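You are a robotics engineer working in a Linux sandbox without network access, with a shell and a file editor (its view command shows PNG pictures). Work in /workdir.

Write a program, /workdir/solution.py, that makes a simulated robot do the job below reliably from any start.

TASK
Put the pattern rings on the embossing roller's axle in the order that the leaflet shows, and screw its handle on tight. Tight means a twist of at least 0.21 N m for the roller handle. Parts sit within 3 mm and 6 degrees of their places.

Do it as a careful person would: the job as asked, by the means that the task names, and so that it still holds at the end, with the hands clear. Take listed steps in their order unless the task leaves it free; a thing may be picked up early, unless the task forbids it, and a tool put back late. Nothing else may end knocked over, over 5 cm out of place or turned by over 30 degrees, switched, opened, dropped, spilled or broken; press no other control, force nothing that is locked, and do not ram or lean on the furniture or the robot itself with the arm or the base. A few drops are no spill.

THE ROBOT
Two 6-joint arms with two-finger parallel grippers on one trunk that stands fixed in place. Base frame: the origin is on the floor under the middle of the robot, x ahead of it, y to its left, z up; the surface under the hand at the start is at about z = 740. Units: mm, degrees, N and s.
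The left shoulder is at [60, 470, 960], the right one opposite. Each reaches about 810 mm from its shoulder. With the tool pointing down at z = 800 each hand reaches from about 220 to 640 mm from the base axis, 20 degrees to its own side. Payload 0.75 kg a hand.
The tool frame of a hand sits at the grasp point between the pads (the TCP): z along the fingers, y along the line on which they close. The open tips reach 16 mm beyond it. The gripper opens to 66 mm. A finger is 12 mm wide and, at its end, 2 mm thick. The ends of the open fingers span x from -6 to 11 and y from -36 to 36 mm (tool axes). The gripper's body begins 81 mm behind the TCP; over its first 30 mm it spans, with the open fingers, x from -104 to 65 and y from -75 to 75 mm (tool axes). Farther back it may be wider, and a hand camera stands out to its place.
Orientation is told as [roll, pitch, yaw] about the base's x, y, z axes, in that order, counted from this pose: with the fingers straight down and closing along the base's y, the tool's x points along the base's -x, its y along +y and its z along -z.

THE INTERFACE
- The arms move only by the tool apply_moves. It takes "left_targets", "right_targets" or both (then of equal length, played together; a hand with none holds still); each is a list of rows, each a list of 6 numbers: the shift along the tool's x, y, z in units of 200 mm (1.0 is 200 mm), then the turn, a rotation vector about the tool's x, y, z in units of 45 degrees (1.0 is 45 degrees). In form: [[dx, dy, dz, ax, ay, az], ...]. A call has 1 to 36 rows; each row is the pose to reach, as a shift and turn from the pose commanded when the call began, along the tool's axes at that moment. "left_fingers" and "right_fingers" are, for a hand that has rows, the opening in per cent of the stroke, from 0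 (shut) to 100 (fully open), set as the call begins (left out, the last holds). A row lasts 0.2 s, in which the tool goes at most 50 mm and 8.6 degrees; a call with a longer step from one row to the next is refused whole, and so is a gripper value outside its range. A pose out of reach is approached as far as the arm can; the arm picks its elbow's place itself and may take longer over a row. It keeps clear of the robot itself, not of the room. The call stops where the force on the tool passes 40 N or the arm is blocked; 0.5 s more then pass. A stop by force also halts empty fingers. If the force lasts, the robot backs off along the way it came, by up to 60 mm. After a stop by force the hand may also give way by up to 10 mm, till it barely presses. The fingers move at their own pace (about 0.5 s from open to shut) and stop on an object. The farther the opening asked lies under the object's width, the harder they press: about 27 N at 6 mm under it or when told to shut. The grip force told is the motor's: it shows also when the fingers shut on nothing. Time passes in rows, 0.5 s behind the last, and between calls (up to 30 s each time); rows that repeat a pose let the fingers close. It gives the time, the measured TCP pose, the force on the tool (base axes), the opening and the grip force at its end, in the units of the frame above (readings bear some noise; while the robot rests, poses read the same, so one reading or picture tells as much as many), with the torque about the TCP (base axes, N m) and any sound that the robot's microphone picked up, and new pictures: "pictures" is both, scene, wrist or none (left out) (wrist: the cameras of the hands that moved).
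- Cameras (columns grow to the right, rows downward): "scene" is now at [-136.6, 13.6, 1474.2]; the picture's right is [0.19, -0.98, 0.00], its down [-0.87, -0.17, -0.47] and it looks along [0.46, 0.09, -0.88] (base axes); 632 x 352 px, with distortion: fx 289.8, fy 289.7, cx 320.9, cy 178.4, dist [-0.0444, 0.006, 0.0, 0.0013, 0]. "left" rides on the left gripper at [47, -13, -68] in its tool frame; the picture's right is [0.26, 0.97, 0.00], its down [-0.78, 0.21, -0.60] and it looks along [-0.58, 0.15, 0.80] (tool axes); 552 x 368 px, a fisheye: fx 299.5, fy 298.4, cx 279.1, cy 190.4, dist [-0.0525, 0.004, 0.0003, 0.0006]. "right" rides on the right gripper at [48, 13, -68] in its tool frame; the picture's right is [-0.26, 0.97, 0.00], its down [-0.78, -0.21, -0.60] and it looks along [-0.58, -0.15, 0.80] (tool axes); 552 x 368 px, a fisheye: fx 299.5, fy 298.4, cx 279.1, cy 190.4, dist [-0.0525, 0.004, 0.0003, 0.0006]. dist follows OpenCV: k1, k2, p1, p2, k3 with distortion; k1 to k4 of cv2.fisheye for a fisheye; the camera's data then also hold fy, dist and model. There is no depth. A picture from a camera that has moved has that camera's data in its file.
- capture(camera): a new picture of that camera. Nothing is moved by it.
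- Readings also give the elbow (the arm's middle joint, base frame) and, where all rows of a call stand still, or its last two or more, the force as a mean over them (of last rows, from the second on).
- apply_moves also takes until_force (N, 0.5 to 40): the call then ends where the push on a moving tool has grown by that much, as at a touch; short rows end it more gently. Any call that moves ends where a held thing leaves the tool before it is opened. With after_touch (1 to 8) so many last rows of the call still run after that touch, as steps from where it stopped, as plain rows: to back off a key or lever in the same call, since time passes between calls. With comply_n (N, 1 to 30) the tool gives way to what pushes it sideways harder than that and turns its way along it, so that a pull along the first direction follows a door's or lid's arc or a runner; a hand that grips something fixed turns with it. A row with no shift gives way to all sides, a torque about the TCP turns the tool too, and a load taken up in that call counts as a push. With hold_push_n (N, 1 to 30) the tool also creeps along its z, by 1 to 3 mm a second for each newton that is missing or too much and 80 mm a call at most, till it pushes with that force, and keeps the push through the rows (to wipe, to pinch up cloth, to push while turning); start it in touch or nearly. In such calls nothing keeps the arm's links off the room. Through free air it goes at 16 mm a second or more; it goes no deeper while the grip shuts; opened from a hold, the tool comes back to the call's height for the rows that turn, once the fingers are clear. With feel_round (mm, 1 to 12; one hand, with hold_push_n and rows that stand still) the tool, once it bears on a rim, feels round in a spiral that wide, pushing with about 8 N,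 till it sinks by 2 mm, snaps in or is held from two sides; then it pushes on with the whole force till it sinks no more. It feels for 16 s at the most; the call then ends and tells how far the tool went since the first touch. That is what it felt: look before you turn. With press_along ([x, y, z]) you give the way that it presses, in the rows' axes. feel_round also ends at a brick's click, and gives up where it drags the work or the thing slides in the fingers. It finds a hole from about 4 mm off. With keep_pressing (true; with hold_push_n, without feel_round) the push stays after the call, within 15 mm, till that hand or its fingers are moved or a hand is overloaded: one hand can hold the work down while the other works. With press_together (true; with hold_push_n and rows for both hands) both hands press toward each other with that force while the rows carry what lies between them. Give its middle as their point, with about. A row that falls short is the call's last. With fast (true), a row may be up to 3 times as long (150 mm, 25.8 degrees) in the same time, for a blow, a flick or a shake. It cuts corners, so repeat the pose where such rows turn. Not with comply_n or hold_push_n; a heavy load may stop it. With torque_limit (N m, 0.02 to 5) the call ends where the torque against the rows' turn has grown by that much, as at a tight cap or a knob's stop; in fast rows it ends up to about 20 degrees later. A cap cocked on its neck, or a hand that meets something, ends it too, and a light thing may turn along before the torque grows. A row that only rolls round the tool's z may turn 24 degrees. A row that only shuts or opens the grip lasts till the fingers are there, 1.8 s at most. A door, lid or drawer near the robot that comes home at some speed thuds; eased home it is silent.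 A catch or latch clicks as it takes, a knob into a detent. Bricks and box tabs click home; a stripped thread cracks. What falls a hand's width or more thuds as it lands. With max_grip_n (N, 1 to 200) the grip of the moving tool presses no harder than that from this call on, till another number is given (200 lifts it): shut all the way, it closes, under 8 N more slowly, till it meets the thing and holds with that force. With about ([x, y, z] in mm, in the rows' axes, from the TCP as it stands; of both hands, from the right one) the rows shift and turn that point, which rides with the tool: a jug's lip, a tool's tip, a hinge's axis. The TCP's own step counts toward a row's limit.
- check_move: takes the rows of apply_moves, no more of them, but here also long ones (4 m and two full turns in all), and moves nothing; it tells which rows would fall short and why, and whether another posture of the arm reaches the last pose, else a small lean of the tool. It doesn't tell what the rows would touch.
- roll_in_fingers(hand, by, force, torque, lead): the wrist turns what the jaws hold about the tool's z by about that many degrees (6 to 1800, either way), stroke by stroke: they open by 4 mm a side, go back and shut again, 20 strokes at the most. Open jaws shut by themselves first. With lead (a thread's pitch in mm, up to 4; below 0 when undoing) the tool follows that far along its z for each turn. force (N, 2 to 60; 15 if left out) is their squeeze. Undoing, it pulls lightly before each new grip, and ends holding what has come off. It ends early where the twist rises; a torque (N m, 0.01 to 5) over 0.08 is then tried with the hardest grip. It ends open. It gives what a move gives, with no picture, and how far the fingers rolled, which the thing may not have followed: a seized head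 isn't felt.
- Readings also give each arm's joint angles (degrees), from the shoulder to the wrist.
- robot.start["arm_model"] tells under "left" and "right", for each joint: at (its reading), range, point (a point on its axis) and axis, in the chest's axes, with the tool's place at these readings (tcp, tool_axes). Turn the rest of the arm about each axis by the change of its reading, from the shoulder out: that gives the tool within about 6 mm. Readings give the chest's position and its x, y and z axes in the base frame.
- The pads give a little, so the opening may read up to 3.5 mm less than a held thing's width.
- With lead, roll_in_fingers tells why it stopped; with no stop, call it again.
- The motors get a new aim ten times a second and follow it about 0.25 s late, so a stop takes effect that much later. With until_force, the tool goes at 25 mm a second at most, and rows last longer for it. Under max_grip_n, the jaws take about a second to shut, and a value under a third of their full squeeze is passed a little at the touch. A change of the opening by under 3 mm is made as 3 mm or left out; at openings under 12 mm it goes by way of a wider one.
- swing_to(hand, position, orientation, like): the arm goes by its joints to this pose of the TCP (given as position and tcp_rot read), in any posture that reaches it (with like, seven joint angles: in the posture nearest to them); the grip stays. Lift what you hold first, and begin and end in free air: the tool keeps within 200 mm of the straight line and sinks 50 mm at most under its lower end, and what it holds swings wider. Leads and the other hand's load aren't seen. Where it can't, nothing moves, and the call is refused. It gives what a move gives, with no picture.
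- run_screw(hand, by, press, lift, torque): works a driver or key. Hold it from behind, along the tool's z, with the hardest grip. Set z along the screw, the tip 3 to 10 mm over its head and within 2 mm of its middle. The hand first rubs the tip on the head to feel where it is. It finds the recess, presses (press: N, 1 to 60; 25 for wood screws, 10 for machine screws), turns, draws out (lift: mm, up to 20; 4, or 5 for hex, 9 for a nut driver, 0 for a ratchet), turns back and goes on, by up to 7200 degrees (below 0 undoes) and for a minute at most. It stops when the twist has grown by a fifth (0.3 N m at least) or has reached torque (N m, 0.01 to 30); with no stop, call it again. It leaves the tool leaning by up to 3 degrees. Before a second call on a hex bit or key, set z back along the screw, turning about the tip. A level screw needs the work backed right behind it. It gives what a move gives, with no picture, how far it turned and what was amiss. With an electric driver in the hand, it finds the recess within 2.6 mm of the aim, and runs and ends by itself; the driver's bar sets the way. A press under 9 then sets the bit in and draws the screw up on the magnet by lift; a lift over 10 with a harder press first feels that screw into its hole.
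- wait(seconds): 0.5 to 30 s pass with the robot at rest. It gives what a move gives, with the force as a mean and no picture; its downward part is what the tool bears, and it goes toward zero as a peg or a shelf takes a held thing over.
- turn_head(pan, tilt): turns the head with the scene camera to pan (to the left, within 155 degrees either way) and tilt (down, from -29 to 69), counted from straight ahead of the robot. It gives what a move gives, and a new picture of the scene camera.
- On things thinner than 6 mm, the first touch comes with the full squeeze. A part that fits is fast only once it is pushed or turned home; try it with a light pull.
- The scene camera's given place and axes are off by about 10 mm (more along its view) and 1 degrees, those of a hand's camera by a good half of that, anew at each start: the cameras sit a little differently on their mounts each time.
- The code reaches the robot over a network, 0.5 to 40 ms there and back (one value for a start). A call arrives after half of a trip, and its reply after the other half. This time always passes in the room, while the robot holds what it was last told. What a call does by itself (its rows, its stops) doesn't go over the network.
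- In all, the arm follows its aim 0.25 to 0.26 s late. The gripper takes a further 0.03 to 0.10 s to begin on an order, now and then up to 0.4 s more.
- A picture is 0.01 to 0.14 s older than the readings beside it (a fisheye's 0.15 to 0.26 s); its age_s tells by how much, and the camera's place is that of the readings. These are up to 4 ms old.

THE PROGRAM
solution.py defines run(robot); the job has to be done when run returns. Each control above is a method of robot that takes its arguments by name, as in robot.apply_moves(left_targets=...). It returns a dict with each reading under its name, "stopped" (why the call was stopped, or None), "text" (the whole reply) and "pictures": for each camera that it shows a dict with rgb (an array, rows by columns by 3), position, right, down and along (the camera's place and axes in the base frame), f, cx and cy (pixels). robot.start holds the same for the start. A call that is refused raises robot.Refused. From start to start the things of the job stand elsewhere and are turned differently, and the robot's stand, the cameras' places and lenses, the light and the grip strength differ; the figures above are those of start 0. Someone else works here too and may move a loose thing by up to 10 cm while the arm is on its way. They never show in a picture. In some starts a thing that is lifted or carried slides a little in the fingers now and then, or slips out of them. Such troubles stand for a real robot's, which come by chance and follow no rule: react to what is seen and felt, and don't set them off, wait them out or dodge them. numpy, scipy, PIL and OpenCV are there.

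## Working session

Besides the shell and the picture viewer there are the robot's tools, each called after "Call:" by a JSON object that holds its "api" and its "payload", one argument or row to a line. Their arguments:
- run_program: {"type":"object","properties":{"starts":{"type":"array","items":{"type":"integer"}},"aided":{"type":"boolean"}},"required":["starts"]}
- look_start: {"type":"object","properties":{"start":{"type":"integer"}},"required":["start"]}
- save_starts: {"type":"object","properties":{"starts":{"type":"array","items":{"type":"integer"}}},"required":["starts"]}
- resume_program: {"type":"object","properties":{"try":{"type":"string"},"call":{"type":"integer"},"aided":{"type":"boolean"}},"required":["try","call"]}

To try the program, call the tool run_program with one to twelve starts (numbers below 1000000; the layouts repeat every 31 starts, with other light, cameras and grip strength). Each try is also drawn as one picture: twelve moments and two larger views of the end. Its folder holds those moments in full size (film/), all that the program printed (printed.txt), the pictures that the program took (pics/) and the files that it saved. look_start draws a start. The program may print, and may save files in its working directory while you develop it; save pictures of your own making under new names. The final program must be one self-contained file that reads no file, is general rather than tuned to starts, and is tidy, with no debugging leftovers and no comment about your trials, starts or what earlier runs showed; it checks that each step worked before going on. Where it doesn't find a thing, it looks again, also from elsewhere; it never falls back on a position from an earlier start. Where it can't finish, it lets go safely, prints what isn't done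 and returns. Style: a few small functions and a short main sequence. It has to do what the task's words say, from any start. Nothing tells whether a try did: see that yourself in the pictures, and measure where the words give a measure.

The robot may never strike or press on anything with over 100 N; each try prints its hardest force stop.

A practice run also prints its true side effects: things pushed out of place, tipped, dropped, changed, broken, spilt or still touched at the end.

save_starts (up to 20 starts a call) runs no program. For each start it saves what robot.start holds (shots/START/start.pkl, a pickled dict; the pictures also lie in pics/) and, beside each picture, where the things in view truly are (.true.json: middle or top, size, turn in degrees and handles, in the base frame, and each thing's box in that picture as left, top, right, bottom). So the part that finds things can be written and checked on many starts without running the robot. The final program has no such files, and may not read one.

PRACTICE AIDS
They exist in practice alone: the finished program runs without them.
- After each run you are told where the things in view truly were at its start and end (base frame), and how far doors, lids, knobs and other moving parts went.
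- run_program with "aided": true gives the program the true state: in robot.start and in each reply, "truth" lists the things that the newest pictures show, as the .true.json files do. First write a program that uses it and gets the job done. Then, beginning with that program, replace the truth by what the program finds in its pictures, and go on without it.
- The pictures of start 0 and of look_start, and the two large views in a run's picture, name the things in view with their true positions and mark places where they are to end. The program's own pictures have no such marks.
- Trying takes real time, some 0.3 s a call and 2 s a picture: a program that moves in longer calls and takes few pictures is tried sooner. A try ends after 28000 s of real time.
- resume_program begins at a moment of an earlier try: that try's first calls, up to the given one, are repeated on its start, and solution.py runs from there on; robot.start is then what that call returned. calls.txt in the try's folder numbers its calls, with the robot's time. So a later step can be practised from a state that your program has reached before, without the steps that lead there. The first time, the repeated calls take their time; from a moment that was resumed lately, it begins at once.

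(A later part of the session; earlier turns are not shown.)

```bash
cd /workdir && cat src/c_vision.py src/d_find.py src/e_world.py
```

```text
# ---------------------------------------------------------------- finding outlines in pictures

# Points on a thing's edges: their place and direction, the normals of the two faces that meet there,
# and for a rounded edge or flank how far it stands out to the side.
Shape = namedtuple("Shape", "point along face other bulge")
Match = namedtuple("Match", "point axes quality")


def shape(*parts):
    return Shape(*(np.concatenate(column) for column in zip(*parts)))


def rim(radius, z, face, count=48, bulge=0.0):
    """A circle round the z axis, where a wall meets a face that looks up (1), down (-1) or is not there (0)."""
    out = level(np.arange(count) * 360 / count)
    return out * radius + z * UP, np.cross(UP, out), out, np.tile(face * UP, (count, 1)), np.full(count, bulge)


def edge(start, end, face, other, count=8, bulge=0.0):
    points = np.linspace(start, end, 2 * count + 1)[1::2]
    return (points, *(np.tile(v, (count, 1)) for v in (unit(np.subtract(end, start)), face, other)),
            np.full(count, bulge))


def flanks(radius, low, high, count=8):
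    return shape(*(edge(low * UP, high * UP, UP, UP, count, side * radius) for side in (-1, 1)))


def ring_shape(kind, count=64):
    """A ring, from the middle of its top. The black one is rounded, so its edges show only against the background."""
    (radius, height), bulges = RINGS[kind], (-1.8, 1.8) if kind == "black" else (0,)
    rims = [rim(radius - abs(bulge), z - face * abs(bulge), face, count, bulge)
            for (z, face), bulge in product(((0, 1), (-height, -1)), bulges)]
    return shape(*rims, rim(6.5, 0, 0, count // 3))


def given_pose(picture):
    axes = np.array([picture["right"], picture["down"], picture["along"]], float).T
    return np.array(picture["position"], float), Rotation.from_matrix(axes).as_matrix()


class View:
    """A picture, with the pose of its camera and the arm that carried it."""

    def __init__(self, picture, place, axes, arm=None):
        self.picture, self.place, self.axes, self.arm = picture, place, axes, arm
        self.joints = arm.joints.copy() if arm else None
        self.rgb = cv2.GaussianBlur(picture["rgb"].astype(np.float32), (0, 0), 0.6)

    def pixels(self, points):
        lens, k = self.picture, self.picture["dist"]
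        x, y, z = np.moveaxis((points - self.place) @ self.axes, -1, 0)
        r = np.sqrt(x * x + y * y) + 1e-9
        if lens["model"] == "fisheye":
            t, terms = np.arctan2(r, z), [k[3], k[2], k[1], k[0], 1]
        else:
            t, terms = r / np.maximum(z, r / 3), [k[1], k[0], 1]
        gain = t * np.polyval(terms, t * t) / r
        return np.stack([lens["f"] * gain * x + lens["cx"], lens["fy"] * gain * y + lens["cy"]], -1)

    def holds(self, pixels, margin=2):
        return np.all((pixels > margin) & (pixels < np.array(self.rgb.shape[1::-1]) - 1 - margin), axis=-1)

    def sees(self, point, margin=10):
        return self.holds(self.pixels(point), margin)

    def sample(self, pixels, image=None):
        return cv2.remap(self.rgb if image is None else image, pixels.astype(np.float32), None, cv2.INTER_LINEAR,
                         borderMode=cv2.BORDER_REPLICATE)

    def outline(self, form, points, axes):
        """Pixels, their normals and whether they show, for a shape set at each of several poses."""
        eye = ((self.place - points)[:, None] @ axes) - form.point
        sight, out = unit(eye), form.bulge[:, None] * unit(np.cross(form.along, eye))
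        shows = np.where(form.bulge == 0, np.maximum(dot(sight, form.face), dot(sight, form.other)) > 0.12,
                         np.minimum(dot(out, form.face), dot(out, form.other)) > -0.01)
        back = flip(axes)
        places = points[:, None] + (form.point + out) @ back
        pixels = self.pixels(places)
        normals = unit(self.pixels(places + 0.2 * form.along @ back) - pixels)[..., ::-1] * [1, -1]
        return pixels, normals, shows

    def grain(self, blur):
        """The direction of the edges at each pixel, as a doubled angle, strong and weak edges counting alike."""
        image = np.log(self.rgb + 25)
        image = cv2.GaussianBlur(image + 1.5 * (image - image.mean(2, keepdims=True)), (0, 0), max(0.3, 0.6 * blur))
        slope = (np.gradient(image, axis=1) + 1j * np.gradient(image, axis=0)) * max(1, 0.7 * blur)
        grain = (slope ** 2).sum(2) / ((abs(slope) ** 2).sum(2) + 0.04 ** 2)
        return cv2.GaussianBlur(np.dstack([grain.real, grain.imag]).astype(np.float32), (0, 0), max(0.5, 0.5 * blur))

    def scores(self, form, points, axes=np.eye(3), step=2.0):
        """How well the picture's edges run along a shape at each of many places, about a step apart."""
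        scores, seen = np.zeros(len(points)), np.flatnonzero(self.sees(points, 0))
        axes = np.broadcast_to(axes, (len(points), 3, 3))
        if len(seen):
            grain = self.grain(step * self.picture["f"] / np.median(norm(points[seen] - self.place)))
            for batch in np.array_split(seen, 1 + len(seen) // 3000):
                pixels, normals, shows = self.outline(form, points[batch], axes[batch])
                doubled = np.stack([normals[..., 0] ** 2 - normals[..., 1] ** 2, 2 * normals.prod(-1)], -1)
                inside = shows & self.holds(pixels)
                total = np.sum(dot(self.sample(pixels, grain), doubled) * inside, 1)
                scores[batch] = total / np.maximum(inside.sum(1), 0.7 * shows.sum(1) + 1e-9)
        return scores

    def edges(self, pixels, normals, reach):
        """How far along each normal the nearest good edge lies, and how much it counts."""
        steps, rows = np.arange(-reach - 1, reach + 1.1, 0.5), np.arange(len(pixels))
        lines = pixels[:, None] + steps[:, None] * normals[:, None]
        colours = np.mean([self.sample(lines + d * normals[:, None, ::-1] * [1, -1]) for d in (-1.5, 0, 1.5)], 0)
        change = (colours[:, 2:] - colours[:, :-2]) / (colours.mean((1, 2), keepdims=True) + 25)
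        slope = np.sqrt(np.sum(change ** 2 + 4 * (change - change.mean(2, keepdims=True)) ** 2, 2))
        before, middle, after, steps = slope[:, :-2], slope[:, 1:-1], slope[:, 2:], steps[2:-2]
        peak = (middle >= before) & (middle >= after)
        best = rows, np.argmax(peak * np.minimum(middle, 0.1 + 0.2 * middle) * np.exp(-0.5 * (steps / reach) ** 2), 1)
        a, b, c = before[best], middle[best], after[best]
        shift = steps[best[1]] + 0.25 * np.clip((a - c) / (a - 2 * b + c - 1e-9), -2, 2)
        return shift, peak[best] * b ** 2 / (b ** 2 + 0.035 ** 2)

    def fit(self, form, point, axes, spread, reaches=(4, 3, 2, 2)):
        """Snap a shape to the picture's edges. Spread: how far it may shift along and turn about its own axes."""
        spread, change = np.array(spread, float), np.zeros(6)
        for reach in reaches:
            nudged = change + 0.05 * np.eye(7, 6, -1)
            pixels, normals, shows = self.outline(form, point + nudged[:, :3] @ axes.T, axes @ spin(nudged[:, 3:]))
            rates = dot(pixels[1:] - pixels[0], normals[0]).T / 0.05
            shifts, strengths = self.edges(pixels[0], normals[0], reach)
            used, step = shows[0] & self.holds(pixels[0], reach + 1), np.zeros(6)
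            for scale in np.maximum(0.7, reach / np.array([1, 2, 3, 3])):
                weights = used * strengths / (1 + ((shifts - rates @ step) / scale) ** 2)
                step = np.linalg.solve((rates.T * weights) @ rates + np.diag(spread ** -2),
                                       rates.T @ (weights * shifts) - change / spread ** 2)
            change += step
        quality = weights.sum() / max(used.sum(), 0.7 * shows[0].sum(), 1)
        return Match(point + axes @ change[:3], axes @ spin(change[3:]), quality)

    def ray_to(self, point, z):
        """Where the line of sight through a point comes to a height."""
        return self.place + (point - self.place) * (z - self.place[2]) / (point[2] - self.place[2])


def grid(centre, half, step, axes=np.eye(3)):
    counts = (np.array(half) / step).astype(int)
    return centre + step * np.array(list(product(*(range(-n, n + 1) for n in counts))), float) @ axes.T


def peaks(points, scores, apart, least, most=30):
    """The best scoring points that lie apart from each other."""
    found, scores = [], scores.copy()
    while len(found) < most and scores.max() > least:
        found.append(points[scores.argmax()])
        scores[norm(points - found[-1]) < apart] = 0
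    return found
# ---------------------------------------------------------------- the things in a picture

# A ring's colour against the table: log of red over green, of blue over green, and of brightness.
TINTS = {"grey": (0.0, 0.03, -0.32), "black": (0.01, 0.03, -0.95), "yellow": (0.12, -0.76, -0.33),
         "pink": (0.34, 0.12, -0.16), "blue": (-0.32, 0.31, -0.35), "green": (-0.35, -0.22, -0.32)}
FIELD = grid(np.array([480, 0, LYING]), (320, 520, 0), 3.5)
FINGERS = shape(*(edge(np.multiply(a, (1, side, 1)), np.multiply(b, (1, side, 1)), X, -UP, 10)
                  for side in (-1, 1) for a, b in (((-1.3, 33, 15.6), (8.6, 33, 15.6)),
                                                   ((-1.3, 33, 15.6), (-8.5, 35, -4)),
                                                   ((8.6, 34.5, 15.6), (12.1, 44.4, -4)))))


def colours_round(view, point, radii, axes=np.eye(3)):
    around = level(np.arange(0, 360, 15.0)) @ axes.T
    return view.sample(view.pixels(point + np.array(radii)[:, None, None] * around)).reshape(-1, 3)


def ring_colour(view, top, radius):
    """Which of the rings' colours a disc has, if any. A wide dark disc is a grey ring in shadow."""
    body = np.median(colours_round(view, top, radius * np.array([0.55, 0.7, 0.8])), 0)
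    white = np.percentile(colours_round(view, top, radius * np.array([1.5, 1.9])), 70, axis=0)
    red, green, blue = np.log((body + 10) / (white + 10))
    gaps = {kind: norm(np.subtract((red - green, blue - green, (red + green + blue) / 3), tint) * (1, 1, 0.4))
            for kind, tint in TINTS.items() if kind != "black" or radius < 26}
    return min(gaps, key=gaps.get) if min(gaps.values()) < 0.3 else None


def has_hole(view, top):
    hole, body = (colours_round(view, top, radii).mean(1) for radii in ((1, 3, 5), (11, 14)))
    return np.percentile(hole, 10) < 0.85 * np.median(body)


def rings_near(view, kind, near, half):
    """The tops of the rings of this colour that lie on the table within so many mm of a place."""
    step = max(1.0, norm(near - view.place) / 250, half / 70)
    places = grid(at_height(near, TABLE + RINGS[kind][1]), (half, half, 0), step)
    for place in peaks(places, view.scores(ring_shape(kind, 32), places, step=step), 12, 0.35, 3 + half // 20):
        ring = view.fit(ring_shape(kind), place, np.eye(3), (20, 20, 20, 1.5, 1.5, 0.01))
        distance = norm(ring.point - view.place)
        if (ring.quality > np.interp(distance, (120, 250), (0.33, 0.55)) + 0.13 * (kind == "black")
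                and 0.85 < norm(view.ray_to(ring.point, place[2]) - view.place) / distance < 1.12
                and ring_colour(view, ring.point, RINGS[kind][0]) == kind
                and (kind == "black" or has_hole(view, ring.point))):
            yield ring.point


def rings_in(view):
    """Colour and top of each ring that shows on the table."""
    sight = FIELD - view.place
    places = FIELD[(-sight[:, 2] > 0.4 * norm(sight))]
    radii = (18, 24, 28)
    scores = np.array([view.scores(shape(rim(radius, 0, 1, 18)), places, step=3.5) for radius in radii])
    found = []
    for place in peaks(places, scores.max(0), 25, 0.45):
        kind = ring_colour(view, place, radii[scores[:, norm(places - place).argmin()].argmax()])
        top = next(rings_near(view, kind, place, 10), None) if kind else None
        if top is not None:
            found.append((kind, top))
    return found


def ring_at(view, kind, top, axes, half):
    """A ring off the table, within so many mm of where it should be along these axes, or None."""
    places = grid(top, half, 1.0, axes)
    near = places[view.scores(ring_shape(kind, 32), places, step=1.5).argmax()]
    ring = view.fit(ring_shape(kind), near, axes, (*np.array(half) / 3, 8, 8, 0.01), (12, 8, 5, 3, 2, 2))
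    return ring if ring.quality > 0.35 else None


def grasp_point_in(views):
    """The grasp point in the hand camera's frame, from its open fingers, which stay dark in all the views."""
    picture = dict(views[0].picture, rgb=np.percentile([view.picture["rgb"] for view in views], 75, axis=0))
    view = View(picture, *views[0].arm.mount)
    places = grid(np.zeros(3), (15, 15, 18), 1.5)
    near = places[view.scores(FINGERS, places, step=1.5).argmax()]
    fingers = view.fit(FINGERS, near, np.eye(3), (9, 9, 9, 0.01, 0.01, 0.01), (8, 5, 3, 2, 2))
    return (fingers.point - view.place) @ view.axes if fingers.quality > 0.5 else None


def handle_shape():
    """The handle, from the middle of its square grip; z points away from the ferrule."""
    parts = [rim(14, -MOUTH, -1, 36), flanks(14, -MOUTH, -21, 8), rim(14, -20, 0, 36)]
    for turn, rounding in product((0, 90, 180, 270), (-3, 3)):
        face, other = level(turn), level(turn + 90)
        corner = 9.6 * (face + other) + 15 * UP
        parts += [edge(corner - 31 * UP, corner, face, other, 10, rounding),
                  edge(corner, corner - 19.2 * other, face, UP, 8, rounding)]
    return shape(*parts)


HANDLE = handle_shape()
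FERRULE = shape(flanks(14, -31, -20, 10), rim(14, -20, 0), rim(14, -MOUTH, -1), rim(4, -MOUTH, -1, 12))


def lying(heading):
    """Axes of the handle on the table with its ferrule toward the heading."""
    return euler("ZY", heading, -91.6)


def purple(views, points):
    """How purple these points are in most of the views."""
    shades = []
    for view in views:
        white, inside = np.percentile(view.rgb, 85, axis=(0, 1)), view.sees(points, 2)
        columns, rows = np.round(view.pixels(points).T * inside).astype(int)
        red, green, blue = np.log((view.rgb[rows, columns] + 10) / (white + 10)).T
        shades.append(inside * np.clip(np.minimum(red, blue) - green, 0, 0.2))
    return np.sort(shades, 0)[-4:].mean(0)


def handle_in(views, places, likely=np.zeros(3)):
    """The handle, if it lies at one of these places. In doubt it is taken to point the likely way."""
    best, least, shades = None, 0.55, purple(views, places)
    for peak, heading in product(peaks(places, shades, 45, 0.05, 4), (0, 90, 180, 270)):
        place = np.average(places, 0, shades * (shades > 0.05) * (norm(places - peak) < 45))
        near = sorted(views, key=lambda view: -purple([view], place[None])[0] / norm(view.place - place))[:4]
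        for step, half, turns in ((3, 15, np.arange(-40, 41, 10)), (1, 3, np.arange(-6, 7, 2))):
            spots = grid(place, (half, half, 0), step)
            spots, headings = np.repeat(spots, len(turns), 0), np.tile(heading + turns, len(spots))
            scores = np.mean([view.scores(HANDLE, spots, lying(headings), 0.7 * step) for view in near], 0)
            scores += purple(near, spots - 6 * level(headings)) - purple(near, spots + 30 * level(headings))
            scores -= 0.06 * level(headings) @ likely
            place, heading = spots[scores.argmax()], headings[scores.argmax()]
        if scores.max() > least:
            best, least = near[0].fit(HANDLE, place, lying(heading), (0.3, 3, 3, 4, 0.3, 0.3)), scores.max()
    return best


def handle_at(view, point, axes):
    """The handle close to the camera, where it may have slid or tipped between the pads, or None."""
    places, tips = grid(point, (18, 1, 12), 1.0, axes), axes @ euler("Y", np.arange(-18, 19, 3))
    scores = np.array([view.scores(FERRULE, places, tipped, 0.7) for tipped in tips])
    tipped, place = np.unravel_index(scores.argmax(), scores.shape)
    handle = view.fit(FERRULE, places[place], tips[tipped], (3, 2, 3, 0.3, 3, 0.01), (6, 4, 3, 2, 2))
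    return handle if handle.quality > 0.45 else None


def seated(view, seat):
    """Whether the standing handle is down at this point, going by where its purple grip begins."""
    near_side = seat + 14 * level(bearing(view.place - seat) + np.arange(-30, 31, 10))
    return purple([view], near_side + (MOUTH - 16) * UP).mean() > 0.05


def bare_axle(stacked):
    return shape(flanks(4, -11, -1, 10), flanks(6, max(stacked - TIP, -45) - 4, -15, 10))


def axle_in(views, near, form):
    """The axle's tip, where the bearings in which the views see it cross; None if none sees it."""
    places, sides, offsets = grid(near, (6, 6, 0), 0.3), [], []
    scores = np.mean([view.scores(form, places, step=0.4) for view in views], 0) - 0.015 * norm(places - near)
    for view in views:
        axes = euler("Z", bearing(near - view.place))
        tip = view.fit(form, places[scores.argmax()], axes, (0.1, 3, 0.1, 0.3, 0.1, 0.01), (3, 2, 2))
        if tip.quality > 0.4:
            sides.append(axes[:, 1])
            offsets.append((tip.point - near) @ axes[:, 1])
    return near + np.linalg.lstsq(sides, offsets, rcond=0.15)[0] if sides else None


def best_place(views, form, places):
    """Where a standing thing's outline agrees best with all the views."""
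    scores = sum(view.scores(form, places, step=2.5) for view in views)
    return places[scores.argmax()] if scores.max() > 1.8 + np.median(scores) else None
# ---------------------------------------------------------------- where things are, and how far the arms are off

class Thing:
    """A part at a known height; its place on the table is worked out from sightings."""

    def __init__(self, kind, point, axes=np.eye(3)):
        self.kind, self.point, self.axes = kind, np.array(point, float), axes


# A thing (or, with None, the arm's own grasp point) as seen in a hand camera's frame, and how sure its range is.
Sighting = namedtuple("Sighting", "arm joints thing seen doubt")


def sighting(view, thing, point):
    seen = (point - view.place) @ view.axes
    return Sighting(view.arm, view.joints, thing, seen, 0.5 + seen @ seen / 5000)


def misses(arm, errors, joints, points, seen, doubts):
    """By how many standard errors sightings miss their things, across and along the line of sight."""
    places, axes = arm.camera(joints, errors)
    points = np.where(np.isnan(points), arm.tool(joints, errors)[0], points)
    expected, ranges = np.einsum("ni,nij->nj", points - places, axes), norm(seen)
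    across = (unit(expected) - unit(seen)) * (ranges / (0.2 + ranges / 1000))[:, None]
    return np.c_[across, (norm(expected) - ranges) / doubts]


def adjust(arms, sightings):
    """Find the arms' errors and the things' places that fit all sightings best."""
    things = list(dict.fromkeys(s.thing for s in sightings if s.thing))
    guesses, size = np.array([thing.point for thing in things]), len(Arm.SPREAD)
    groups = [[(s.joints, things.index(s.thing) if s.thing else -1, s.seen, s.doubt) for s in sightings if s.arm is arm]
              for arm in arms]
    groups = [[np.array(column) for column in zip(*group)] for group in groups]

    def unpack(x):
        shifts = x[len(arms) * size:].reshape(-1, 2) * 20
        return x[:len(arms) * size].reshape(-1, size) * Arm.SPREAD, guesses + np.pad(shifts, ((0, 0), (0, 1)))

    def residuals(x):
        errors, points = unpack(x)
        points = np.r_[points, np.full((1, 3), np.nan)]
        gaps = np.concatenate([misses(arm, own, group[0], points[group[1]], *group[2:])
                               for arm, own, group in zip(arms, errors, groups) if group])
        return np.r_[(gaps / (1 + dot(gaps, gaps)[:, None] / 4) ** 0.35).ravel(), x]

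    start = np.r_[np.ravel([arm.errors / Arm.SPREAD for arm in arms]), np.zeros(2 * len(things))]
    errors, points = unpack(least_squares(residuals, start, method="lm", ftol=1e-4).x)
    for arm, own in zip(arms, errors):
        arm.errors = own
    for thing, point in zip(things, points):
        thing.point = point


def pair_up(view, found, rings):
    """Sightings of known rings among those found in a view that may be some degrees off."""
    pairs = [(ring, view.place + view.axes @ seen) for kind, seen in found for ring in rings if ring.kind == kind]
    if not pairs:
        return []
    known, seen = (unit(np.array(points) - view.place) for points in zip(*((r.point, top) for r, top in pairs)))
    turns = np.cross(seen, known)
    gaps = np.degrees(norm(seen + np.cross(turns[:, None], seen) - known))
    gaps = gaps[np.argmax(np.exp(-(gaps / 2.5) ** 2).sum(1) - (np.degrees(norm(turns)) / 8) ** 2)]
    return [sighting(view, ring, top) for (ring, top), gap in zip(pairs, gaps) if gap < 3]


def gather(finds, kinds):
    """Group what calibrated views found into rings with their sightings, keeping those seen most often."""
    groups = {}
    for view, kind, seen in sorted(finds, key=lambda find: norm(find[2])):
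        point = view.place + view.axes @ seen
        top = view.ray_to(point, TABLE + RINGS[kind][1])
        ring = next((r for r in groups if r.kind == kind and norm(r.point - top) < 20), Thing(kind, top))
        groups.setdefault(ring, []).append(sighting(view, ring, point))
    ranked = sorted(groups, key=lambda ring: -len(groups[ring]))
    return {ring: groups[ring] for kind in RINGS for ring in [r for r in ranked if r.kind == kind][:kinds.count(kind)]}


def finds_in(views):
    return [(view, kind, (top - view.place) @ view.axes) for view in views for kind, top in rings_in(view)]


def calibrate(arms, scene, views):
    """Calibrate the arms on the rings and on their own fingers. Gives the rings."""
    rings = [Thing(kind, scene.ray_to(top, TABLE + RINGS[kind][1])) for kind, top in rings_in(scene)]
    finds, fingers = finds_in(views), []
    for arm in arms:
        seen = grasp_point_in([view for view in views if view.arm is arm])
        if seen is None:
            raise Trouble(f"the {arm.side} fingers do not show in their camera")
        fingers.append(Sighting(arm, arm.joints, None, seen, 0.5))
    paired = [seen for view in views for seen in pair_up(view, [find[1:] for find in finds if find[0] is view], rings)]
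    if len(paired) < 8:
        raise Trouble("too few rings show on the table")
    for _ in range(4):
        adjust(arms, fingers + paired)
        for view in views:
            view.place, view.axes = view.arm.camera(view.joints)
        rings = list(dict.fromkeys(seen.thing for seen in paired))
        paired = sum(gather(finds, ORDER).values(), [])
    return rings
```

```bash
cd /workdir && cat src/f_bench.py src/g_grips.py; cat spy.py e10.py e11.py; cat t15.py ln.py mp.py t25.py mkstate.py e23.py
```

```text
# ---------------------------------------------------------------- the table, and the way round what is on it

# Poses from which the right hand looks over the table (point; heading, lean, roll); the left hand mirrors them.
SURVEY = [((260, -350, 1030), (130, -15, -30)), ((220, -90, 1030), (80, -10, -15)),
          ((260, -30, 1030), (-55, -10, 5)), ((340, 10, 1040), (-20, 25, 10)),
          ((460, -200, 1030), (-5, -25, 20)), ((400, -320, 1060), (70, 25, 20))]
PARKED, HIGH = np.array([300, -400, 1050]), TIP + 58
# The upper front edge of the robot's own stand, and a corner of the block that holds the axle, from its foot.
STAND, HOLDER = np.array([180, 0, 830]), np.array([31, 31, 44])
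ROD = flanks(6, -125, -10, 10)
# The leaflet's sloping front, from the middle of its foot.
SHEET = np.array([[0, -210, 0], [0, 210, 0], [134, 210, 265], [134, -210, 265]], float)
LEAFLET = shape(*(edge(start, end, -X, UP, 30) for start, end in zip(SHEET, np.roll(SHEET, 1, 0))))


def park(arm):
    travel(arm, PARKED * (1, arm.sign, 1), leaning(16 * arm.sign, 0), **arm.fingers(66))


def travel(arm, point, axes, **options):
    """Go to a pose by way of the air above the axle."""
    here = arm.tool()[0]
    if norm((point - here)[:2]) > 15 or norm(spin_of(arm.tool()[1].T @ axes)) > 10:
        if here[2] < HIGH - 15:
            arm.move(at_height(here, HIGH))
        if point[2] < HIGH - 15:
            arm.move(at_height(point, HIGH), axes, **options)
    arm.move(point, axes, **options)


def balls_of(arm, joints, gap):
    """Centres and radii of balls that cover the hand and the forearm."""
    finger = [(0, 14, 1.5), (8, 14, 1.5), (-2, 5, 3.5), (7, 5, 3.5),
              (-3, -7, 6), (7, -7, 6), (0, -28, 12), (0, -58, 18)]
    balls = [(x, side * (gap / 2 + radius), z, radius) for side in (-1, 1) for x, z, radius in finger]
    balls += [(x, y, -98, 20) for x in (-17, 17) for y in (-57, -28, 0, 28, 57)]
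    balls += [(50, 13 * arm.sign, -80, 18), (-84, 0, -122, 26), (-50, 0, -130, 26)]
    balls = np.array(balls + [(0, 0, z, 42) for z in (-130, -165, -200)])
    point, axes = arm.tool(joints)
    centres = point[..., None, :] + balls[:, :3] @ flip(axes)
    elbow = arm.shoulder + euler("ZY", arm.sign * joints[..., 0], joints[..., 1]) @ arm.UPPER
    forearm = np.linspace(centres[..., -1, :], elbow, 8, axis=-2)
    return np.concatenate([centres, forearm], -2), np.r_[balls[:, 3], np.full(8, 38)]


class Bench:
    """What is known of the table: the loose parts, the axle with its stack of rings, and the leaflet."""

    def __init__(self, robot):
        self.robot, self.arms = robot, [Arm(robot, "left"), Arm(robot, "right")]
        self.parts, self.stack, self.axle, self.leaflet = [], [], None, None
        self.tips, self.held, self.mounted = {}, None, False

    @property
    def stacked(self):
        return COLLAR + sum(RINGS[kind][1] for kind in self.stack)

    @property
    def nearest(self):
        return min(self.arms, key=lambda arm: norm(arm.shoulder - self.axle))

    def use(self, arm):
        for other in self.arms:
            if other is not arm and norm(other.tool()[0] - PARKED * (1, other.sign, 1)) > 30:
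                park(other)
        return arm

    def look_round(self, attempt):
        """Views of the whole table from both hands, turned a little differently at each attempt."""
        views, turn = [], (0, 20, -20)[attempt % 3]
        for arm in self.arms:
            for point, (heading, lean, roll) in SURVEY:
                axes = leaning((heading + turn) * arm.sign, lean, roll * arm.sign)
                travel(self.use(arm), np.multiply(point, (1, arm.sign, 1)), axes, **arm.fingers(66))
                views.append(arm.look())
        return views

    def survey(self, attempt):
        """Calibrate the arms and find everything."""
        for arm in self.arms:
            park(arm)
            arm.swing(arm.joints)
        picture = self.robot.turn_head(pan=(0, 10, -10)[attempt % 3], tilt=52)["pictures"]["scene"]
        views = self.look_round(attempt)
        self.parts = calibrate(self.arms, View(picture, *given_pose(picture)), views)
        self.note_handle(views)
        self.axle = best_place(views, ROD, grid(np.array([480, 0, TIP]), (200, 300, 0), 2.5))
        if self.axle is None:
            raise Trouble("the axle does not show")
        self.leaflet = best_place(views, LEAFLET, grid(at_height(self.axle, TABLE) + 170 * X, (100, 150, 0), 2.5))
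        if self.leaflet is None:
            raise Trouble("the leaflet does not show")

    def note_handle(self, views):
        handle = handle_in(views, FIELD)
        if handle:
            self.parts.append(Thing("handle", handle.point, handle.axes))

    def search(self, attempt):
        """Find the loose parts anew."""
        views = self.look_round(attempt)
        self.parts = list(gather(finds_in(views), ORDER[len(self.stack):]))
        self.note_handle(views)
        self.mounted = purple(views, self.axle[None] + 28 * UP)[0] > 0.06

    def axle_views(self, arm, back, lean):
        for turn in (35, -35, 0):
            heading = bearing(self.axle - arm.shoulder) + turn
            travel(self.use(arm), at_height(self.axle - back * level(heading), HIGH - 12), leaning(heading, lean))
            yield arm.look()

    def stack_views(self, arm):
        return self.axle_views(arm, 75, 25)

    def tip(self, arm):
        """The axle's tip as this arm sees it from several sides."""
        if arm not in self.tips:
            tip = axle_in(list(self.axle_views(arm, 35, 35)), self.axle, bare_axle(self.stacked))
            if tip is None:
                raise Trouble("the axle's tip does not show")
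            self.tips[arm] = tip
        return self.tips[arm]

    def posts(self, but):
        """Upright cylinders (x, y, radius, top) round everything but one part."""
        radius = 28 if self.stack else 17
        posts = [(*self.axle[:2], radius, self.stacked), (*self.axle[:2], 7, TIP)]
        posts += [(*(self.axle + 40 * side * Y)[:2], 14, TABLE + 8) for side in (-1, 1)]
        for part in self.parts:
            if part is not but and part.kind == "handle":
                posts += [(*(part.point + z * part.axes[:, 2])[:2], 18, TABLE + 28) for z in (-24, -9, 6)]
            elif part is not but:
                posts.append((*part.point[:2], RINGS[part.kind][0], part.point[2]))
        return np.array(posts)

    def gaps(self, points, but):
        """How far points are from the nearest thing."""
        x, y, z = np.moveaxis(points - self.leaflet, -1, 0)
        gaps = [np.max([0.45 * z - 0.89 * x, abs(y) - 210, 0.22 * z + 0.98 * (x - 193)], 0),
                norm((points - STAND)[..., ::2].clip(0)),
                norm((abs(points - at_height(self.axle, TABLE)) - HOLDER).clip(0))]
        for x, y, radius, top in self.posts(but):
            gaps.append(np.hypot((norm(points[..., :2] - (x, y)) - radius).clip(0), (points[..., 2] - top).clip(0)))
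        return np.min(gaps, 0)

    def room(self, arm, points, axes, gap, but):
        """The room that things and its own reach leave the hand at each pose and on its way up from there."""
        paths = arm.solve(np.array([points + rise * UP for rise in (0, 45, 110, 190, 240)]), axes)
        rooms, reached = np.full(points.shape[:-1], -np.inf), arm.reaches(paths)
        if reached.any():
            centres, radii = balls_of(arm, paths[:4, reached], gap)
            table = np.where(radii > 15, centres[..., 2] - TABLE, np.inf)
            rooms[reached] = np.min(np.minimum(self.gaps(centres, but), table) - radii, (0, 2))
        return np.minimum(rooms, 5 * (70.8 - paths[0, ..., 1]))

    def free_spots(self, but):
        """The places on the table, in front of the axle and near both arms, that are farthest from other things."""
        spots = grid(at_height(self.axle - 120 * X, TABLE) * (1, 0, 1), (80, 240, 0), 10)
        stretch = sum((norm((spots - arm.shoulder)[:, :2]) - (540 if arm is self.nearest else 620)).clip(0)
                      for arm in self.arms)
        scores = np.minimum(self.gaps(spots, but), 75) - 0.5 * stretch
        return peaks(spots, scores + 0.05 * np.minimum(norm(spots - self.axle), 300), 30, 40, 5)
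# ---------------------------------------------------------------- ways to take hold of a part

# The corner of the fingers that is lowest when the hand leans, and the middle of their shut ends.
NAIL, POINTER = np.array([8.6, 0, 15.6]), np.array([3.6, 0, 15.6])
# A way to hold a part: the tool's pose at the table, the part's width and the fingers' opening,
# whether the part can go to the axle as it is held, and how awkward all that is.
Grip = namedtuple("Grip", "part arm point axes width gap direct cost")


def holds(grip):
    return -5 < grip.arm.width - grip.width < 4


def check_hold(grip):
    if not holds(grip):
        raise Trouble(f"the {grip.part.kind} part is not in the fingers")


def roomy(bench, batch, least=3):
    """Those of a batch of grips that leave the hand room; the tighter ones cost more."""
    rooms = bench.room(batch.arm, batch.point, batch.axes, batch.gap, batch.part)
    direct, costs = np.broadcast_arrays(batch.direct, batch.cost - np.minimum(rooms, 10))
    return [batch._replace(point=batch.point[i], axes=batch.axes[i], direct=direct[i], cost=costs[i])
            for i in np.flatnonzero(rooms > least)]


def easiest(grips, attempt=0):
    """The least awkward grip that clears the robot's body. After a mishap the choice is varied a little."""
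    chance = np.random.default_rng(attempt)
    grips = sorted(grips, key=lambda grip: grip.cost + 3 * bool(attempt) * chance.random())
    return next((grip for grip in grips if not grip.arm.meets_body(grip.point, grip.axes)), None)


def threading_way(bench, arm, lean):
    """A heading at which the hand can slide a ring down the axle and back away from it, or None."""
    for turn in (0, 15, -15, 30, -30, 45, -45):
        heading = bearing(bench.axle - arm.shoulder) + turn * arm.sign
        over = bench.axle - leaning(heading, lean) @ NAIL
        path = over + np.outer((40, 0, -60, -120, -112), UP) - np.outer((0, 0, 0, 0, 45), level(heading))
        if arm.reaches(arm.solve(path, leaning(heading, lean))):
            return heading
    return None


def ring_grips(bench, ring):
    """Grips across a ring. The arms cannot reach over the axle from above, so only leaning ones are of use there."""
    radius, height = RINGS[ring.kind]
    turns, leans = combinations(np.arange(-120, 121, 10), (0, 10, 20, 30, 35, 40, 45))
    for arm in bench.arms:
        axes = leaning(bearing(ring.point - arm.shoulder) + turns, leans)
        points = at_height(ring.point, TABLE + height / 5) - axes @ NAIL
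        direct = np.isin(leans, [lean for lean in (30, 35, 40, 45) if threading_way(bench, arm, lean) is not None])
        costs = abs(turns) / 40 + abs(leans - 35) / 10 + norm(ring.point - bench.axle) / 200 + 6 * ~direct
        yield from roomy(bench, Grip(ring, arm, points, axes, 2 * radius, min(2 * radius + 13, 66), direct, costs))


def handle_grips(bench, handle):
    """Grips across the handle's square and from end to end; only one from straight above is of use at the axle."""
    along = handle.axes[:, 2]
    for arm, (width, gap, shift, turn) in product(bench.arms, ((26, 44, 0, 0), (MOUTH + 18, 66, 9, 90))):
        turns, leans = combinations((turn, turn + 180), (0, 15, 30, 45))
        axes, plain = leaning(bearing(along) + turns, leans), (turns == 0) & (leans == 0)
        points = at_height(handle.point - shift * along, TABLE + 2.5) - axes @ NAIL
        points += np.where(plain, 15, 4)[:, None] * axes[..., 0]
        direct = plain & (norm(bench.axle - arm.shoulder) < 690)
        costs = 8 * ~direct + width / 25 + leans / 30
        yield from roomy(bench, Grip(handle, arm, points, axes, width, gap, direct, costs))


def grips_on(bench, part):
    return handle_grips(bench, part) if part.kind == "handle" else ring_grips(bench, part)


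def touches(bench, part):
    """Ways to set the shut fingers on the handle or into a ring's hole."""
    turns, leans, rolls = combinations(np.arange(-60, 61, 2), np.arange(20, 63, 2.5), np.arange(-120, 121, 10))
    top = part.point + (13 if part.kind == "handle" else 0) * UP
    for arm in bench.arms:
        axes = leaning(bearing(top - arm.shoulder) + turns, leans) @ euler("Z", rolls)
        points = top - axes @ POINTER + np.outer(abs(axes[:, 2]) @ (5, 2, 0), UP)
        yield from roomy(bench, Grip(part, arm, points, axes, 0, 0, False, leans / 30 + abs(rolls) / 90), 0)


def hemmed_in(bench, part):
    """Whether a part could not be gripped beside the finished stack, even with the other parts gone."""
    later = copy(bench)
    later.stack, later.parts = ORDER, []
    return not any(grips_on(later, part))


def drags(bench, part):
    """Touches, each with a way along which it can draw the part out into the open; the best come first."""
    lengths, headings = combinations((50, 70, 90, 110, 130), np.arange(0, 360, 5))
    paths = np.linspace(0, lengths[:, None] * level(headings), 7)
    gaps = bench.gaps(at_height(part.point, TABLE) + paths, part) - RINGS.get(part.kind, (30,))[0]
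    ranked = np.argsort(lengths / 20 - gaps.min(0).clip(max=5) - gaps[-1].clip(max=30) / 3)
    paths = paths[:, ranked[gaps.min(0)[ranked] > min(gaps[0, 0], 0) - 1]]
    candidates = sorted(touches(bench, part), key=lambda touch: touch.cost)
    for touch in candidates[::1 + len(candidates) // 100]:
        rooms = bench.room(touch.arm, touch.point + paths, touch.axes, 0, part)
        for way in paths[-1, rooms.min(0) > np.minimum(rooms[0], 3) - 1.5]:
            if not hemmed_in(bench, Thing(part.kind, part.point + way, part.axes)):
                yield touch, way
import pickle, time, traceback
np.set_printoptions(precision=2, suppress=True, linewidth=200, legacy='1.25')
LOG = []
NOTES = []
class Spy:
    def __init__(s, robot):
        s.robot, s.start, s.Refused = robot, robot.start, robot.Refused
        LOG.append(robot.start)
    def __getattr__(s, name):
        def call(**kw):
            r = getattr(s.robot, name)(**kw)
            r = dict(r); r['call'] = (name, kw); LOG.append(r)
            return r
        return call
def dump():
    pickle.dump(LOG, open('log.pkl', 'wb')); pickle.dump(NOTES, open('notes.pkl', 'wb'))
def spied(f):
    def run(robot):
        try: f(Spy(robot))
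        except Exception: print(traceback.format_exc()[-900:])
        dump()
    return run
LINES = []; NOTES.append(('lines', LINES))
def traced(name, show):
    f = globals()[name]
    def g(*a, **k):
        n = len(LOG); r = f(*a, **k)
        s = show(r, *a, **k)
        if s: LINES.append(f'[{n}-{len(LOG)}] {name} {s}')
        return r
    globals()[name] = g
def keep(view, name, items):
    NOTES.append((name, [i for i, r in enumerate(LOG) if any(p is view.picture for p in (r.get('pictures') or {}).values())][0], view.arm.side, view.place, view.axes, [(tuple(f), p, a) for f, p, a in items]))
def s_ring(r, view, kind, top, axes, half):
    if r: keep(view, 'ring', [(ring_shape(kind), r.point, r.axes)])
    return (kind, r and ((r.point - top) @ axes, r.axes[:2, 2] * 57, round(r.quality, 2), ring_colour(view, r.point, RINGS[kind][0])))
traced('ring_at', s_ring)
def s_axle(r, views, near, form):
    for v in views: keep(v, 'axle', [(form, near if r is None else r, np.eye(3))])
    return (len(views), None if r is None else (r - near)[:2])
traced('axle_in', s_axle)
traced('pick_up', lambda r, b, g: (g.part.kind, g.arm.side, g.direct, round(g.cost, 1), 'lean', round(np.degrees(np.arccos(min(1, -g.axes[2, 2])))), 'shift', r and (r.point - g.point)[:2], 'w', g.arm.width))
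traced('set_down', lambda r, b, g: (g.part.kind, g.part.point))
traced('on_stack', lambda r, *a: str(r))
def state(b):
    NOTES.append(('state', len(LOG) - 1, dict(errors=[a.errors for a in b.arms], mounts=[a.mount for a in b.arms], command=[a.command for a in b.arms], parts=[(p.kind, p.point, p.axes) for p in b.parts], axle=b.axle, leaflet=b.leaflet, tips={a.side: t for a, t in b.tips.items()}, stack=list(b.stack))))
_print = print
def print(*a):
    LINES.append(f'[{len(LOG)}] ' + ' '.join(map(str, a))); _print(f'[{len(LOG)}]', *a)
def s_handle(r, view, point, axes):
    if r: keep(view, 'handle', [(FERRULE, r.point, r.axes)])
    return r and ((r.point - point) @ axes, spin_of(axes.T @ r.axes), round(r.quality, 2))
traced('handle_at', s_handle)
traced('dab', lambda r, g, p, a, s: (g.part.kind, (r - p) @ euler('Z', bearing(a[:, 2])), round((g.arm.tool()[0] - r)[2], 1)))
BENCH = []
def s_seated(r, view, seat):
    out = level(bearing(view.place - seat) + np.arange(-30, 31, 10)) * 14
    return (r, [int(100 * purple([view], seat + out + h * UP).mean()) for h in range(14, 24)])
traced('seated', s_seated)
traced('draw_out', lambda r, b, parts: (parts[0].kind, parts[0].point))
_persist = persist
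def persist(b, step):
    if not BENCH: BENCH.append(b)
    _persist(b, step); state(b)
run = spied(run)
from dv import *
L=load(sys.argv[1]); a,b=int(sys.argv[3]),int(sys.argv[4])
for i,c,q,r in commands(L,sys.argv[2]):
    if a<=i<=b:
        s=sys.argv[2]; print(i,len(r['call'][1].get(s+'_targets',[])),np.array(r[s+'_position']).round(1),'q',q.round(1),'lag',(c-q).round(2),'F',np.array(r[s+'_wrist_force']).round(0), r['stopped'] or '')
import pickle,sys,re
for run in sys.argv[1].split(','):
    N=pickle.load(open(f'runs/{run}/notes.pkl','rb'))
    for l in N[0][1]:
        if len(sys.argv)<3 or re.search(sys.argv[2],l): print(re.sub(r'array|\s{2,}',' ',l))
import sys,cv2
from lg import montage
run=sys.argv[1]; ims=[]
for n in sys.argv[2:]:
    im=cv2.imread(f'runs/{run}/pics/{n}.png'); cv2.putText(im,n,(3,15),0,.5,(0,0,255),1); ims.append(im)
montage(ims,'v/a.png',3,1)
from t23 import *
ims=[]
for a in sys.argv[1:]:
    run,i=a.split(':'); i=int(i); L=load(run)
    while not L[i].get('pictures'): i-=1
    r=L[i]; c=list(r['pictures'])[0]; im=r['pictures'][c]['rgb'][...,::-1].copy(); cv2.putText(im,f'{run} {i} {c}',(3,15),0,.5,(0,0,255),1); ims.append(im)
montage(ims,'v/a.png',3,1)
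import pickle,sys,base64,zlib
run=sys.argv[1]; N=[n for n in pickle.load(open(f'runs/{run}/notes.pkl','rb')) if n[0]=='state']; L=pickle.load(open(f'runs/{run}/log.pkl','rb'))
n=N[int(sys.argv[2]) if len(sys.argv)>2 else -1]; print('log index',n[1],list(n[2]))
start={k:v for k,v in L[0].items() if k in('arm_model','chest position')}
open('st.py','w').write(f'''import base64
STATE, START = pickle.loads(base64.b64decode({base64.b64encode(pickle.dumps((n[2],start)))!r}))
def restore(robot):
    robot.start = {{**START, **robot.start}}; LOG[0] = robot.start
    b = Bench(robot)
    for a, e, m, c in zip(b.arms, STATE['errors'], STATE['mounts'], STATE['command']): a.errors, a.mount, a.command = e, m, c
    b.parts = [Thing(*p) for p in STATE['parts']]; b.axle, b.leaflet, b.stack = STATE['axle'], STATE['leaflet'], STATE['stack']
    b.tips = {{a: STATE['tips'][a.side] for a in b.arms if a.side in STATE['tips']}}
    return b
''')
def tr(arm, tag):
    r = arm.reply; t = [t for t in r.get('truth', []) if t['name'] == 'roller handle']; ax = [t.get('yaw') for t in r.get('truth', []) if t['name'] == 'roller axle']
    p, a = arm.tool()
    print(tag, 'hand', round(bearing(a[:, 2]), 1), 'w', arm.width, 'M', r[arm.side + '_moment'][2], t and (t[0]['centre'][2], t[0].get('yaw')), ax, (r['stopped'] or '')[:60])
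@spied
def run(robot):
    b = restore(robot); arm = b.arms[0]; tip = b.tips[arm]; arm.command = arm.joints.copy()
    t0 = bearing(arm.tool()[1][:, 2]) - bearing(tip - arm.shoulder)
    for k in range(1, 15):
        arm.trim *= 0
        arm.follow([arm.solve(*upright(arm, MIDDLE, tip, t0 - 1.0 * k, -11))], pictures='wrist'); tr(arm, k)
        if arm.reply[arm.side + '_moment'][2] > 0.8: break
    arm.grip(56)
    for k in range(15, 19):
        arm.trim *= 0
        arm.follow([arm.solve(*upright(arm, MIDDLE, tip, t0 - 1.0 * k, -11))], pictures='wrist'); tr(arm, k)
```

```bash
cd /workdir && ls runs/040_start310021 | head; sed -n 380,440p runs/040_start310021/calls.txt | cut -c1-260; cat runs/040_start310021/printed.txt | head -30
```

```text
calls.txt
film
film.png
pics
printed.txt
solution.py
380 586.1 s apply_moves
381 587.1 s apply_moves
382 588.0 s apply_moves
383 588.9 s apply_moves
384 590.8 s apply_moves
385 591.7 s apply_moves
386 592.7 s apply_moves
387 593.6 s apply_moves
388 594.5 s apply_moves
389 596.4 s apply_moves
390 597.3 s apply_moves
391 598.3 s apply_moves
392 599.2 s apply_moves
393 600.1 s apply_moves
394 601.0 s apply_moves
395 601.9 s apply_moves
396 603.9 s apply_moves
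397 605.0 s apply_moves
398 605.9 s apply_moves
399 606.8 s apply_moves
400 607.7 s apply_moves
401 608.6 s apply_moves
402 609.6 s apply_moves
403 611.1 s apply_moves
404 612.0 s apply_moves
405 612.9 s apply_moves
406 613.8 s apply_moves
407 614.8 s apply_moves
408 615.7 s apply_moves
409 616.6 s apply_moves
410 618.5 s apply_moves
411 619.4 s apply_moves
412 620.4 s apply_moves
413 621.3 s apply_moves
414 622.2 s apply_moves
415 623.1 s apply_moves
416 625.0 s apply_moves
417 626.0 s apply_moves
418 626.9 s apply_moves
419 627.8 s apply_moves
420 628.7 s apply_moves
421 630.6 s apply_moves
422 631.5 s apply_moves
423 632.5 s apply_moves
424 633.5 s apply_moves
425 634.4 s apply_moves
426 635.3 s apply_moves
427 636.2 s apply_moves
428 638.1 s apply_moves
429 639.1 s apply_moves
430 640.0 s apply_moves
431 640.9 s apply_moves
432 641.8 s apply_moves
433 642.7 s apply_moves
434 643.7 s apply_moves
435 645.4 s apply_moves
436 646.3 s apply_moves
437 647.2 s apply_moves
438 648.1 s apply_moves
439 649.0 s apply_moves
440 650.8 s apply_moves
Trying again: the handle part does not go over the axle's tip
Trying again: the handle part does not go over the axle's tip
Trying again: the handle part does not go over the axle's tip
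Trying again: the handle part does not go over the axle's tip
Trying again: the left hand was stopped: stopped in row 6 (left hand): the force on the tool passed its limit at 46 N (the readings are from after the stop); the commanded pose is now the measured one
Trying again: the handle is not between the fingers
Trying again: the handle is not between the fingers
Trying again: no handle part shows on the table
Not done, as too many attempts failed: 0 rings are not on, and the handle is not tight.
```

```bash
cd /workdir && python3 ln.py 041_start310021,041_start310017 'handle|axle_in|dab'; for r in runs/03[689]_* runs/041*; do python3 ln.py $(basename $r) "dab \('handle" ; done
```

```text
[40-40] axle_in (3,  ([1.01, 1.37]))
[50-50] axle_in (1,  ([ 0.05, -0.06]))
[50-53] dab ('grey',  ([0., 0., 0.]), -8.8)
[75-75] axle_in (1,  ([ 0.05, -0.05]))
[75-78] dab ('black',  ([0., 0., 0.]), -11.7)
[100-100] axle_in (1,  ([ 0.05, -0.06]))
[100-102] dab ('yellow',  ([0., 0., 0.]), -8.9)
[123-123] axle_in (1,  ([ 0.02, -0.02]))
[123-126] dab ('pink',  ([0., 0., 0.]), -9.9)
[151-151] axle_in (1,  ([-0.09, 0.09]))
[151-155] dab ('blue',  ([0., 0., 0.]), -8.7)
[172-172] axle_in (3,  ([0.65, 1.63]))
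[186-186] axle_in (1,  ([-0.14, -0.17]))
[186-192] dab ('green',  ([0., 0., 0.]), -9.7)
[216-216] axle_in (1,  ([-0.22, 0.24]))
[216-220] dab ('blue',  ([0., 0., 0.]), -7.7)
[241-241] axle_in (1,  ([-0.24, -0.29]))
[241-243] dab ('pink',  ([0., 0., 0.]), -10.2)
[263-263] axle_in (1,  ([-0.05, -0.05]))
[263-269] dab ('yellow',  ([0., 0., 0.]), -8.5)
[287-287] axle_in (1,  ([-0.11, 0.12]))
[287-291] dab ('black',  ([0., 0., 0.]), -9.6)
[309-309] axle_in (1,  ([0.15, 0.18]))
[309-311] dab ('grey',  ([0., 0., 0.]), -9.7)
[316-328] pick_up ('handle', 'left', False, 0.0, 'lean', 30, 'shift',  ([-1.82, -0.28]), 'w', 24.9)
[328-336] set_down ('handle',  ([257.5 , 110. , 753.79]))
[337-345] pick_up ('handle', 'left', True, -9.0, 'lean', 0, 'shift',  ([-0.47, 0.42]), 'w', 24.9)
[350-350] handle_at ( ([0.15, 0.35, 0.31]),  ([-0.02, 0.55, 0. ]), 0.81)
[359-359] axle_in (3,  ([-0.6 , -0.23]))
[359-359] handle_at ( ([0.02, 0.33, 0.85]),  ([-0.05, 0.76, 0. ]), 0.83)
[359-362] dab ('handle',  ([0., 0., 0.]), -5.4)
[438] The rings are on the axle and the handle is tight.
[40-40] axle_in (3,  ([-0.79, -1.58]))
[51-51] axle_in (1,  ([ 0.07, -0.06]))
[51-57] dab ('grey',  ([0., 0., 0.]), -8.2)
[79-79] axle_in (1,  ([-0.02, 0.03]))
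[79-82] dab ('black',  ([0., 0., 0.]), -10.0)
[105-105] axle_in (1,  ([ 0.01, -0.02]))
[105-109] dab ('yellow',  ([0., 0., 0.]), -8.8)
[130-130] axle_in (1,  ([ 0.06, -0.1 ]))
[130-133] dab ('pink',  ([0., 0., 0.]), -10.0)
[156-156] axle_in (1,  ([ 0.01, -0.01]))
[156-158] dab ('blue',  ([0., 0., 0.]), -7.8)
[182-182] axle_in (1,  ([ 0.01, -0.01]))
[182-188] dab ('green',  ([0., 0., 0.]), -9.0)
[209-209] axle_in (1,  ([ 0.13, -0.21]))
[209-211] dab ('blue',  ([0., 0., 0.]), -8.0)
[233-233] axle_in (1,  ([ 0.08, -0.13]))
[233-236] dab ('pink',  ([0., 0., 0.]), -8.0)
[255-255] axle_in (1,  ([ 0.08, -0.14]))
[255-260] dab ('yellow',  ([0., 0., 0.]), -8.5)
[278-278] axle_in (1,  ([ 0.1 , -0.18]))
[278-281] dab ('black',  ([0., 0., 0.]), -10.3)
[299-299] axle_in (1,  ([-0.04, 0.07]))
[299-301] dab ('grey',  ([0., 0., 0.]), -9.6)
[307-320] pick_up ('handle', 'left', False, 5.1, 'lean', 45, 'shift',  ([-1.7 , -3.19]), 'w', 25.1)
[320-328] set_down ('handle',  ([285. , 10. , 753.48]))
[329-340] pick_up ('handle', 'right', True, -9.0, 'lean', 0, 'shift',  ([-2.57, 0.38]), 'w', 25.1)
[345-345] handle_at ( ([ 1.31, -0.08, -0.57]),  ([-0.03, 0.44, 0. ]), 0.82)
[353-353] axle_in (3,  ([-0.58, -0.14]))
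[353-353] handle_at ( ([ 1.15, -0.08, -0.04]),  ([ 0.02, 0.6 , -0. ]), 0.82)
[353-364] dab ('handle',  ([-1.5, 0. , 0. ]), -8.1)
[440] The rings are on the axle and the handle is tight.
[354-360] dab ('handle',  ([0., 0., 0.]), -7.1)
[520-523] dab ('handle',  ([0., 0., 0.]), -7.0)
[357-363] dab ('handle',  ([0., 0., 0.]), -6.4)
[318-328] dab ('handle',  ([-1.5, -0. , 0. ]), -6.8)
[354-356] dab ('handle',  ([0., 0., 0.]), -6.5)
[349-355] dab ('handle',  ([0., 0., 0.]), -7.5)
[334-344] dab ('handle',  ([-1.5, -0. , 0. ]), -7.3)
[381-387] dab ('handle',  ([0., 0., 0.]), -7.1)
[377-383] dab ('handle',  ([0., 0., 0.]), -7.2)
[368-374] dab ('handle',  ([0., 0., 0.]), -5.3)
[332-358] dab ('handle',  ([ 0. , -1.5, 0. ]), -7.2)
[335-338] dab ('handle',  ([0., 0., 0.]), -8.6)
[341-352] dab ('handle',  ([-1.5, 0. , 0. ]), -7.5)
[391-398] dab ('handle',  ([-1.5, -0. , 0. ]), -7.5)
[359-361] dab ('handle',  ([0., 0., 0.]), -6.7)
[378-381] dab ('handle',  ([0., 0., 0.]), -6.2)
[324-327] dab ('handle',  ([0., 0., 0.]), -7.1)
[344-356] dab ('handle',  ([-1.5, 0. , 0. ]), -7.1)
[351-357] dab ('handle',  ([0., 0., 0.]), -6.6)
[323-334] dab ('handle',  ([-1.5, -0. , 0. ]), -8.0)
[391-400] dab ('handle',  ([-1.5, 0. , 0. ]), -7.4)
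[327-330] dab ('handle',  ([0., 0., 0.]), -7.5)
[398-404] dab ('handle',  ([0., 0., 0.]), -6.2)
[375-386] dab ('handle',  ([-1.5, 0. , 0. ]), -7.2)
[356-362] dab ('handle',  ([0., 0., 0.]), -7.8)
[341-354] dab ('handle',  ([-1.5, 0. , 0. ]), -8.4)
[341-347] dab ('handle',  ([0., 0., 0.]), -6.0)
[364-370] dab ('handle',  ([0., 0., 0.]), -7.0)
[342-344] dab ('handle',  ([0., 0., 0.]), -6.0)
[343-348] dab ('handle',  ([0., 0., 0.]), -6.2)
[405-411] dab ('handle',  ([0., 0., 0.]), -6.1)
[344-349] dab ('handle',  ([0., 0., 0.]), -6.8)
[343-349] dab ('handle',  ([0., 0., 0.]), -7.2)
[376-380] dab ('handle',  ([0., 0., 0.]), -6.9)
[316-322] dab ('handle',  ([0., 0., 0.]), -7.1)
[344-350] dab ('handle',  ([-1.5, -0. , 0. ]), -6.5)
[353-364] dab ('handle',  ([-1.5, 0. , 0. ]), -8.1)
[359-362] dab ('handle',  ([0., 0., 0.]), -5.4)
```

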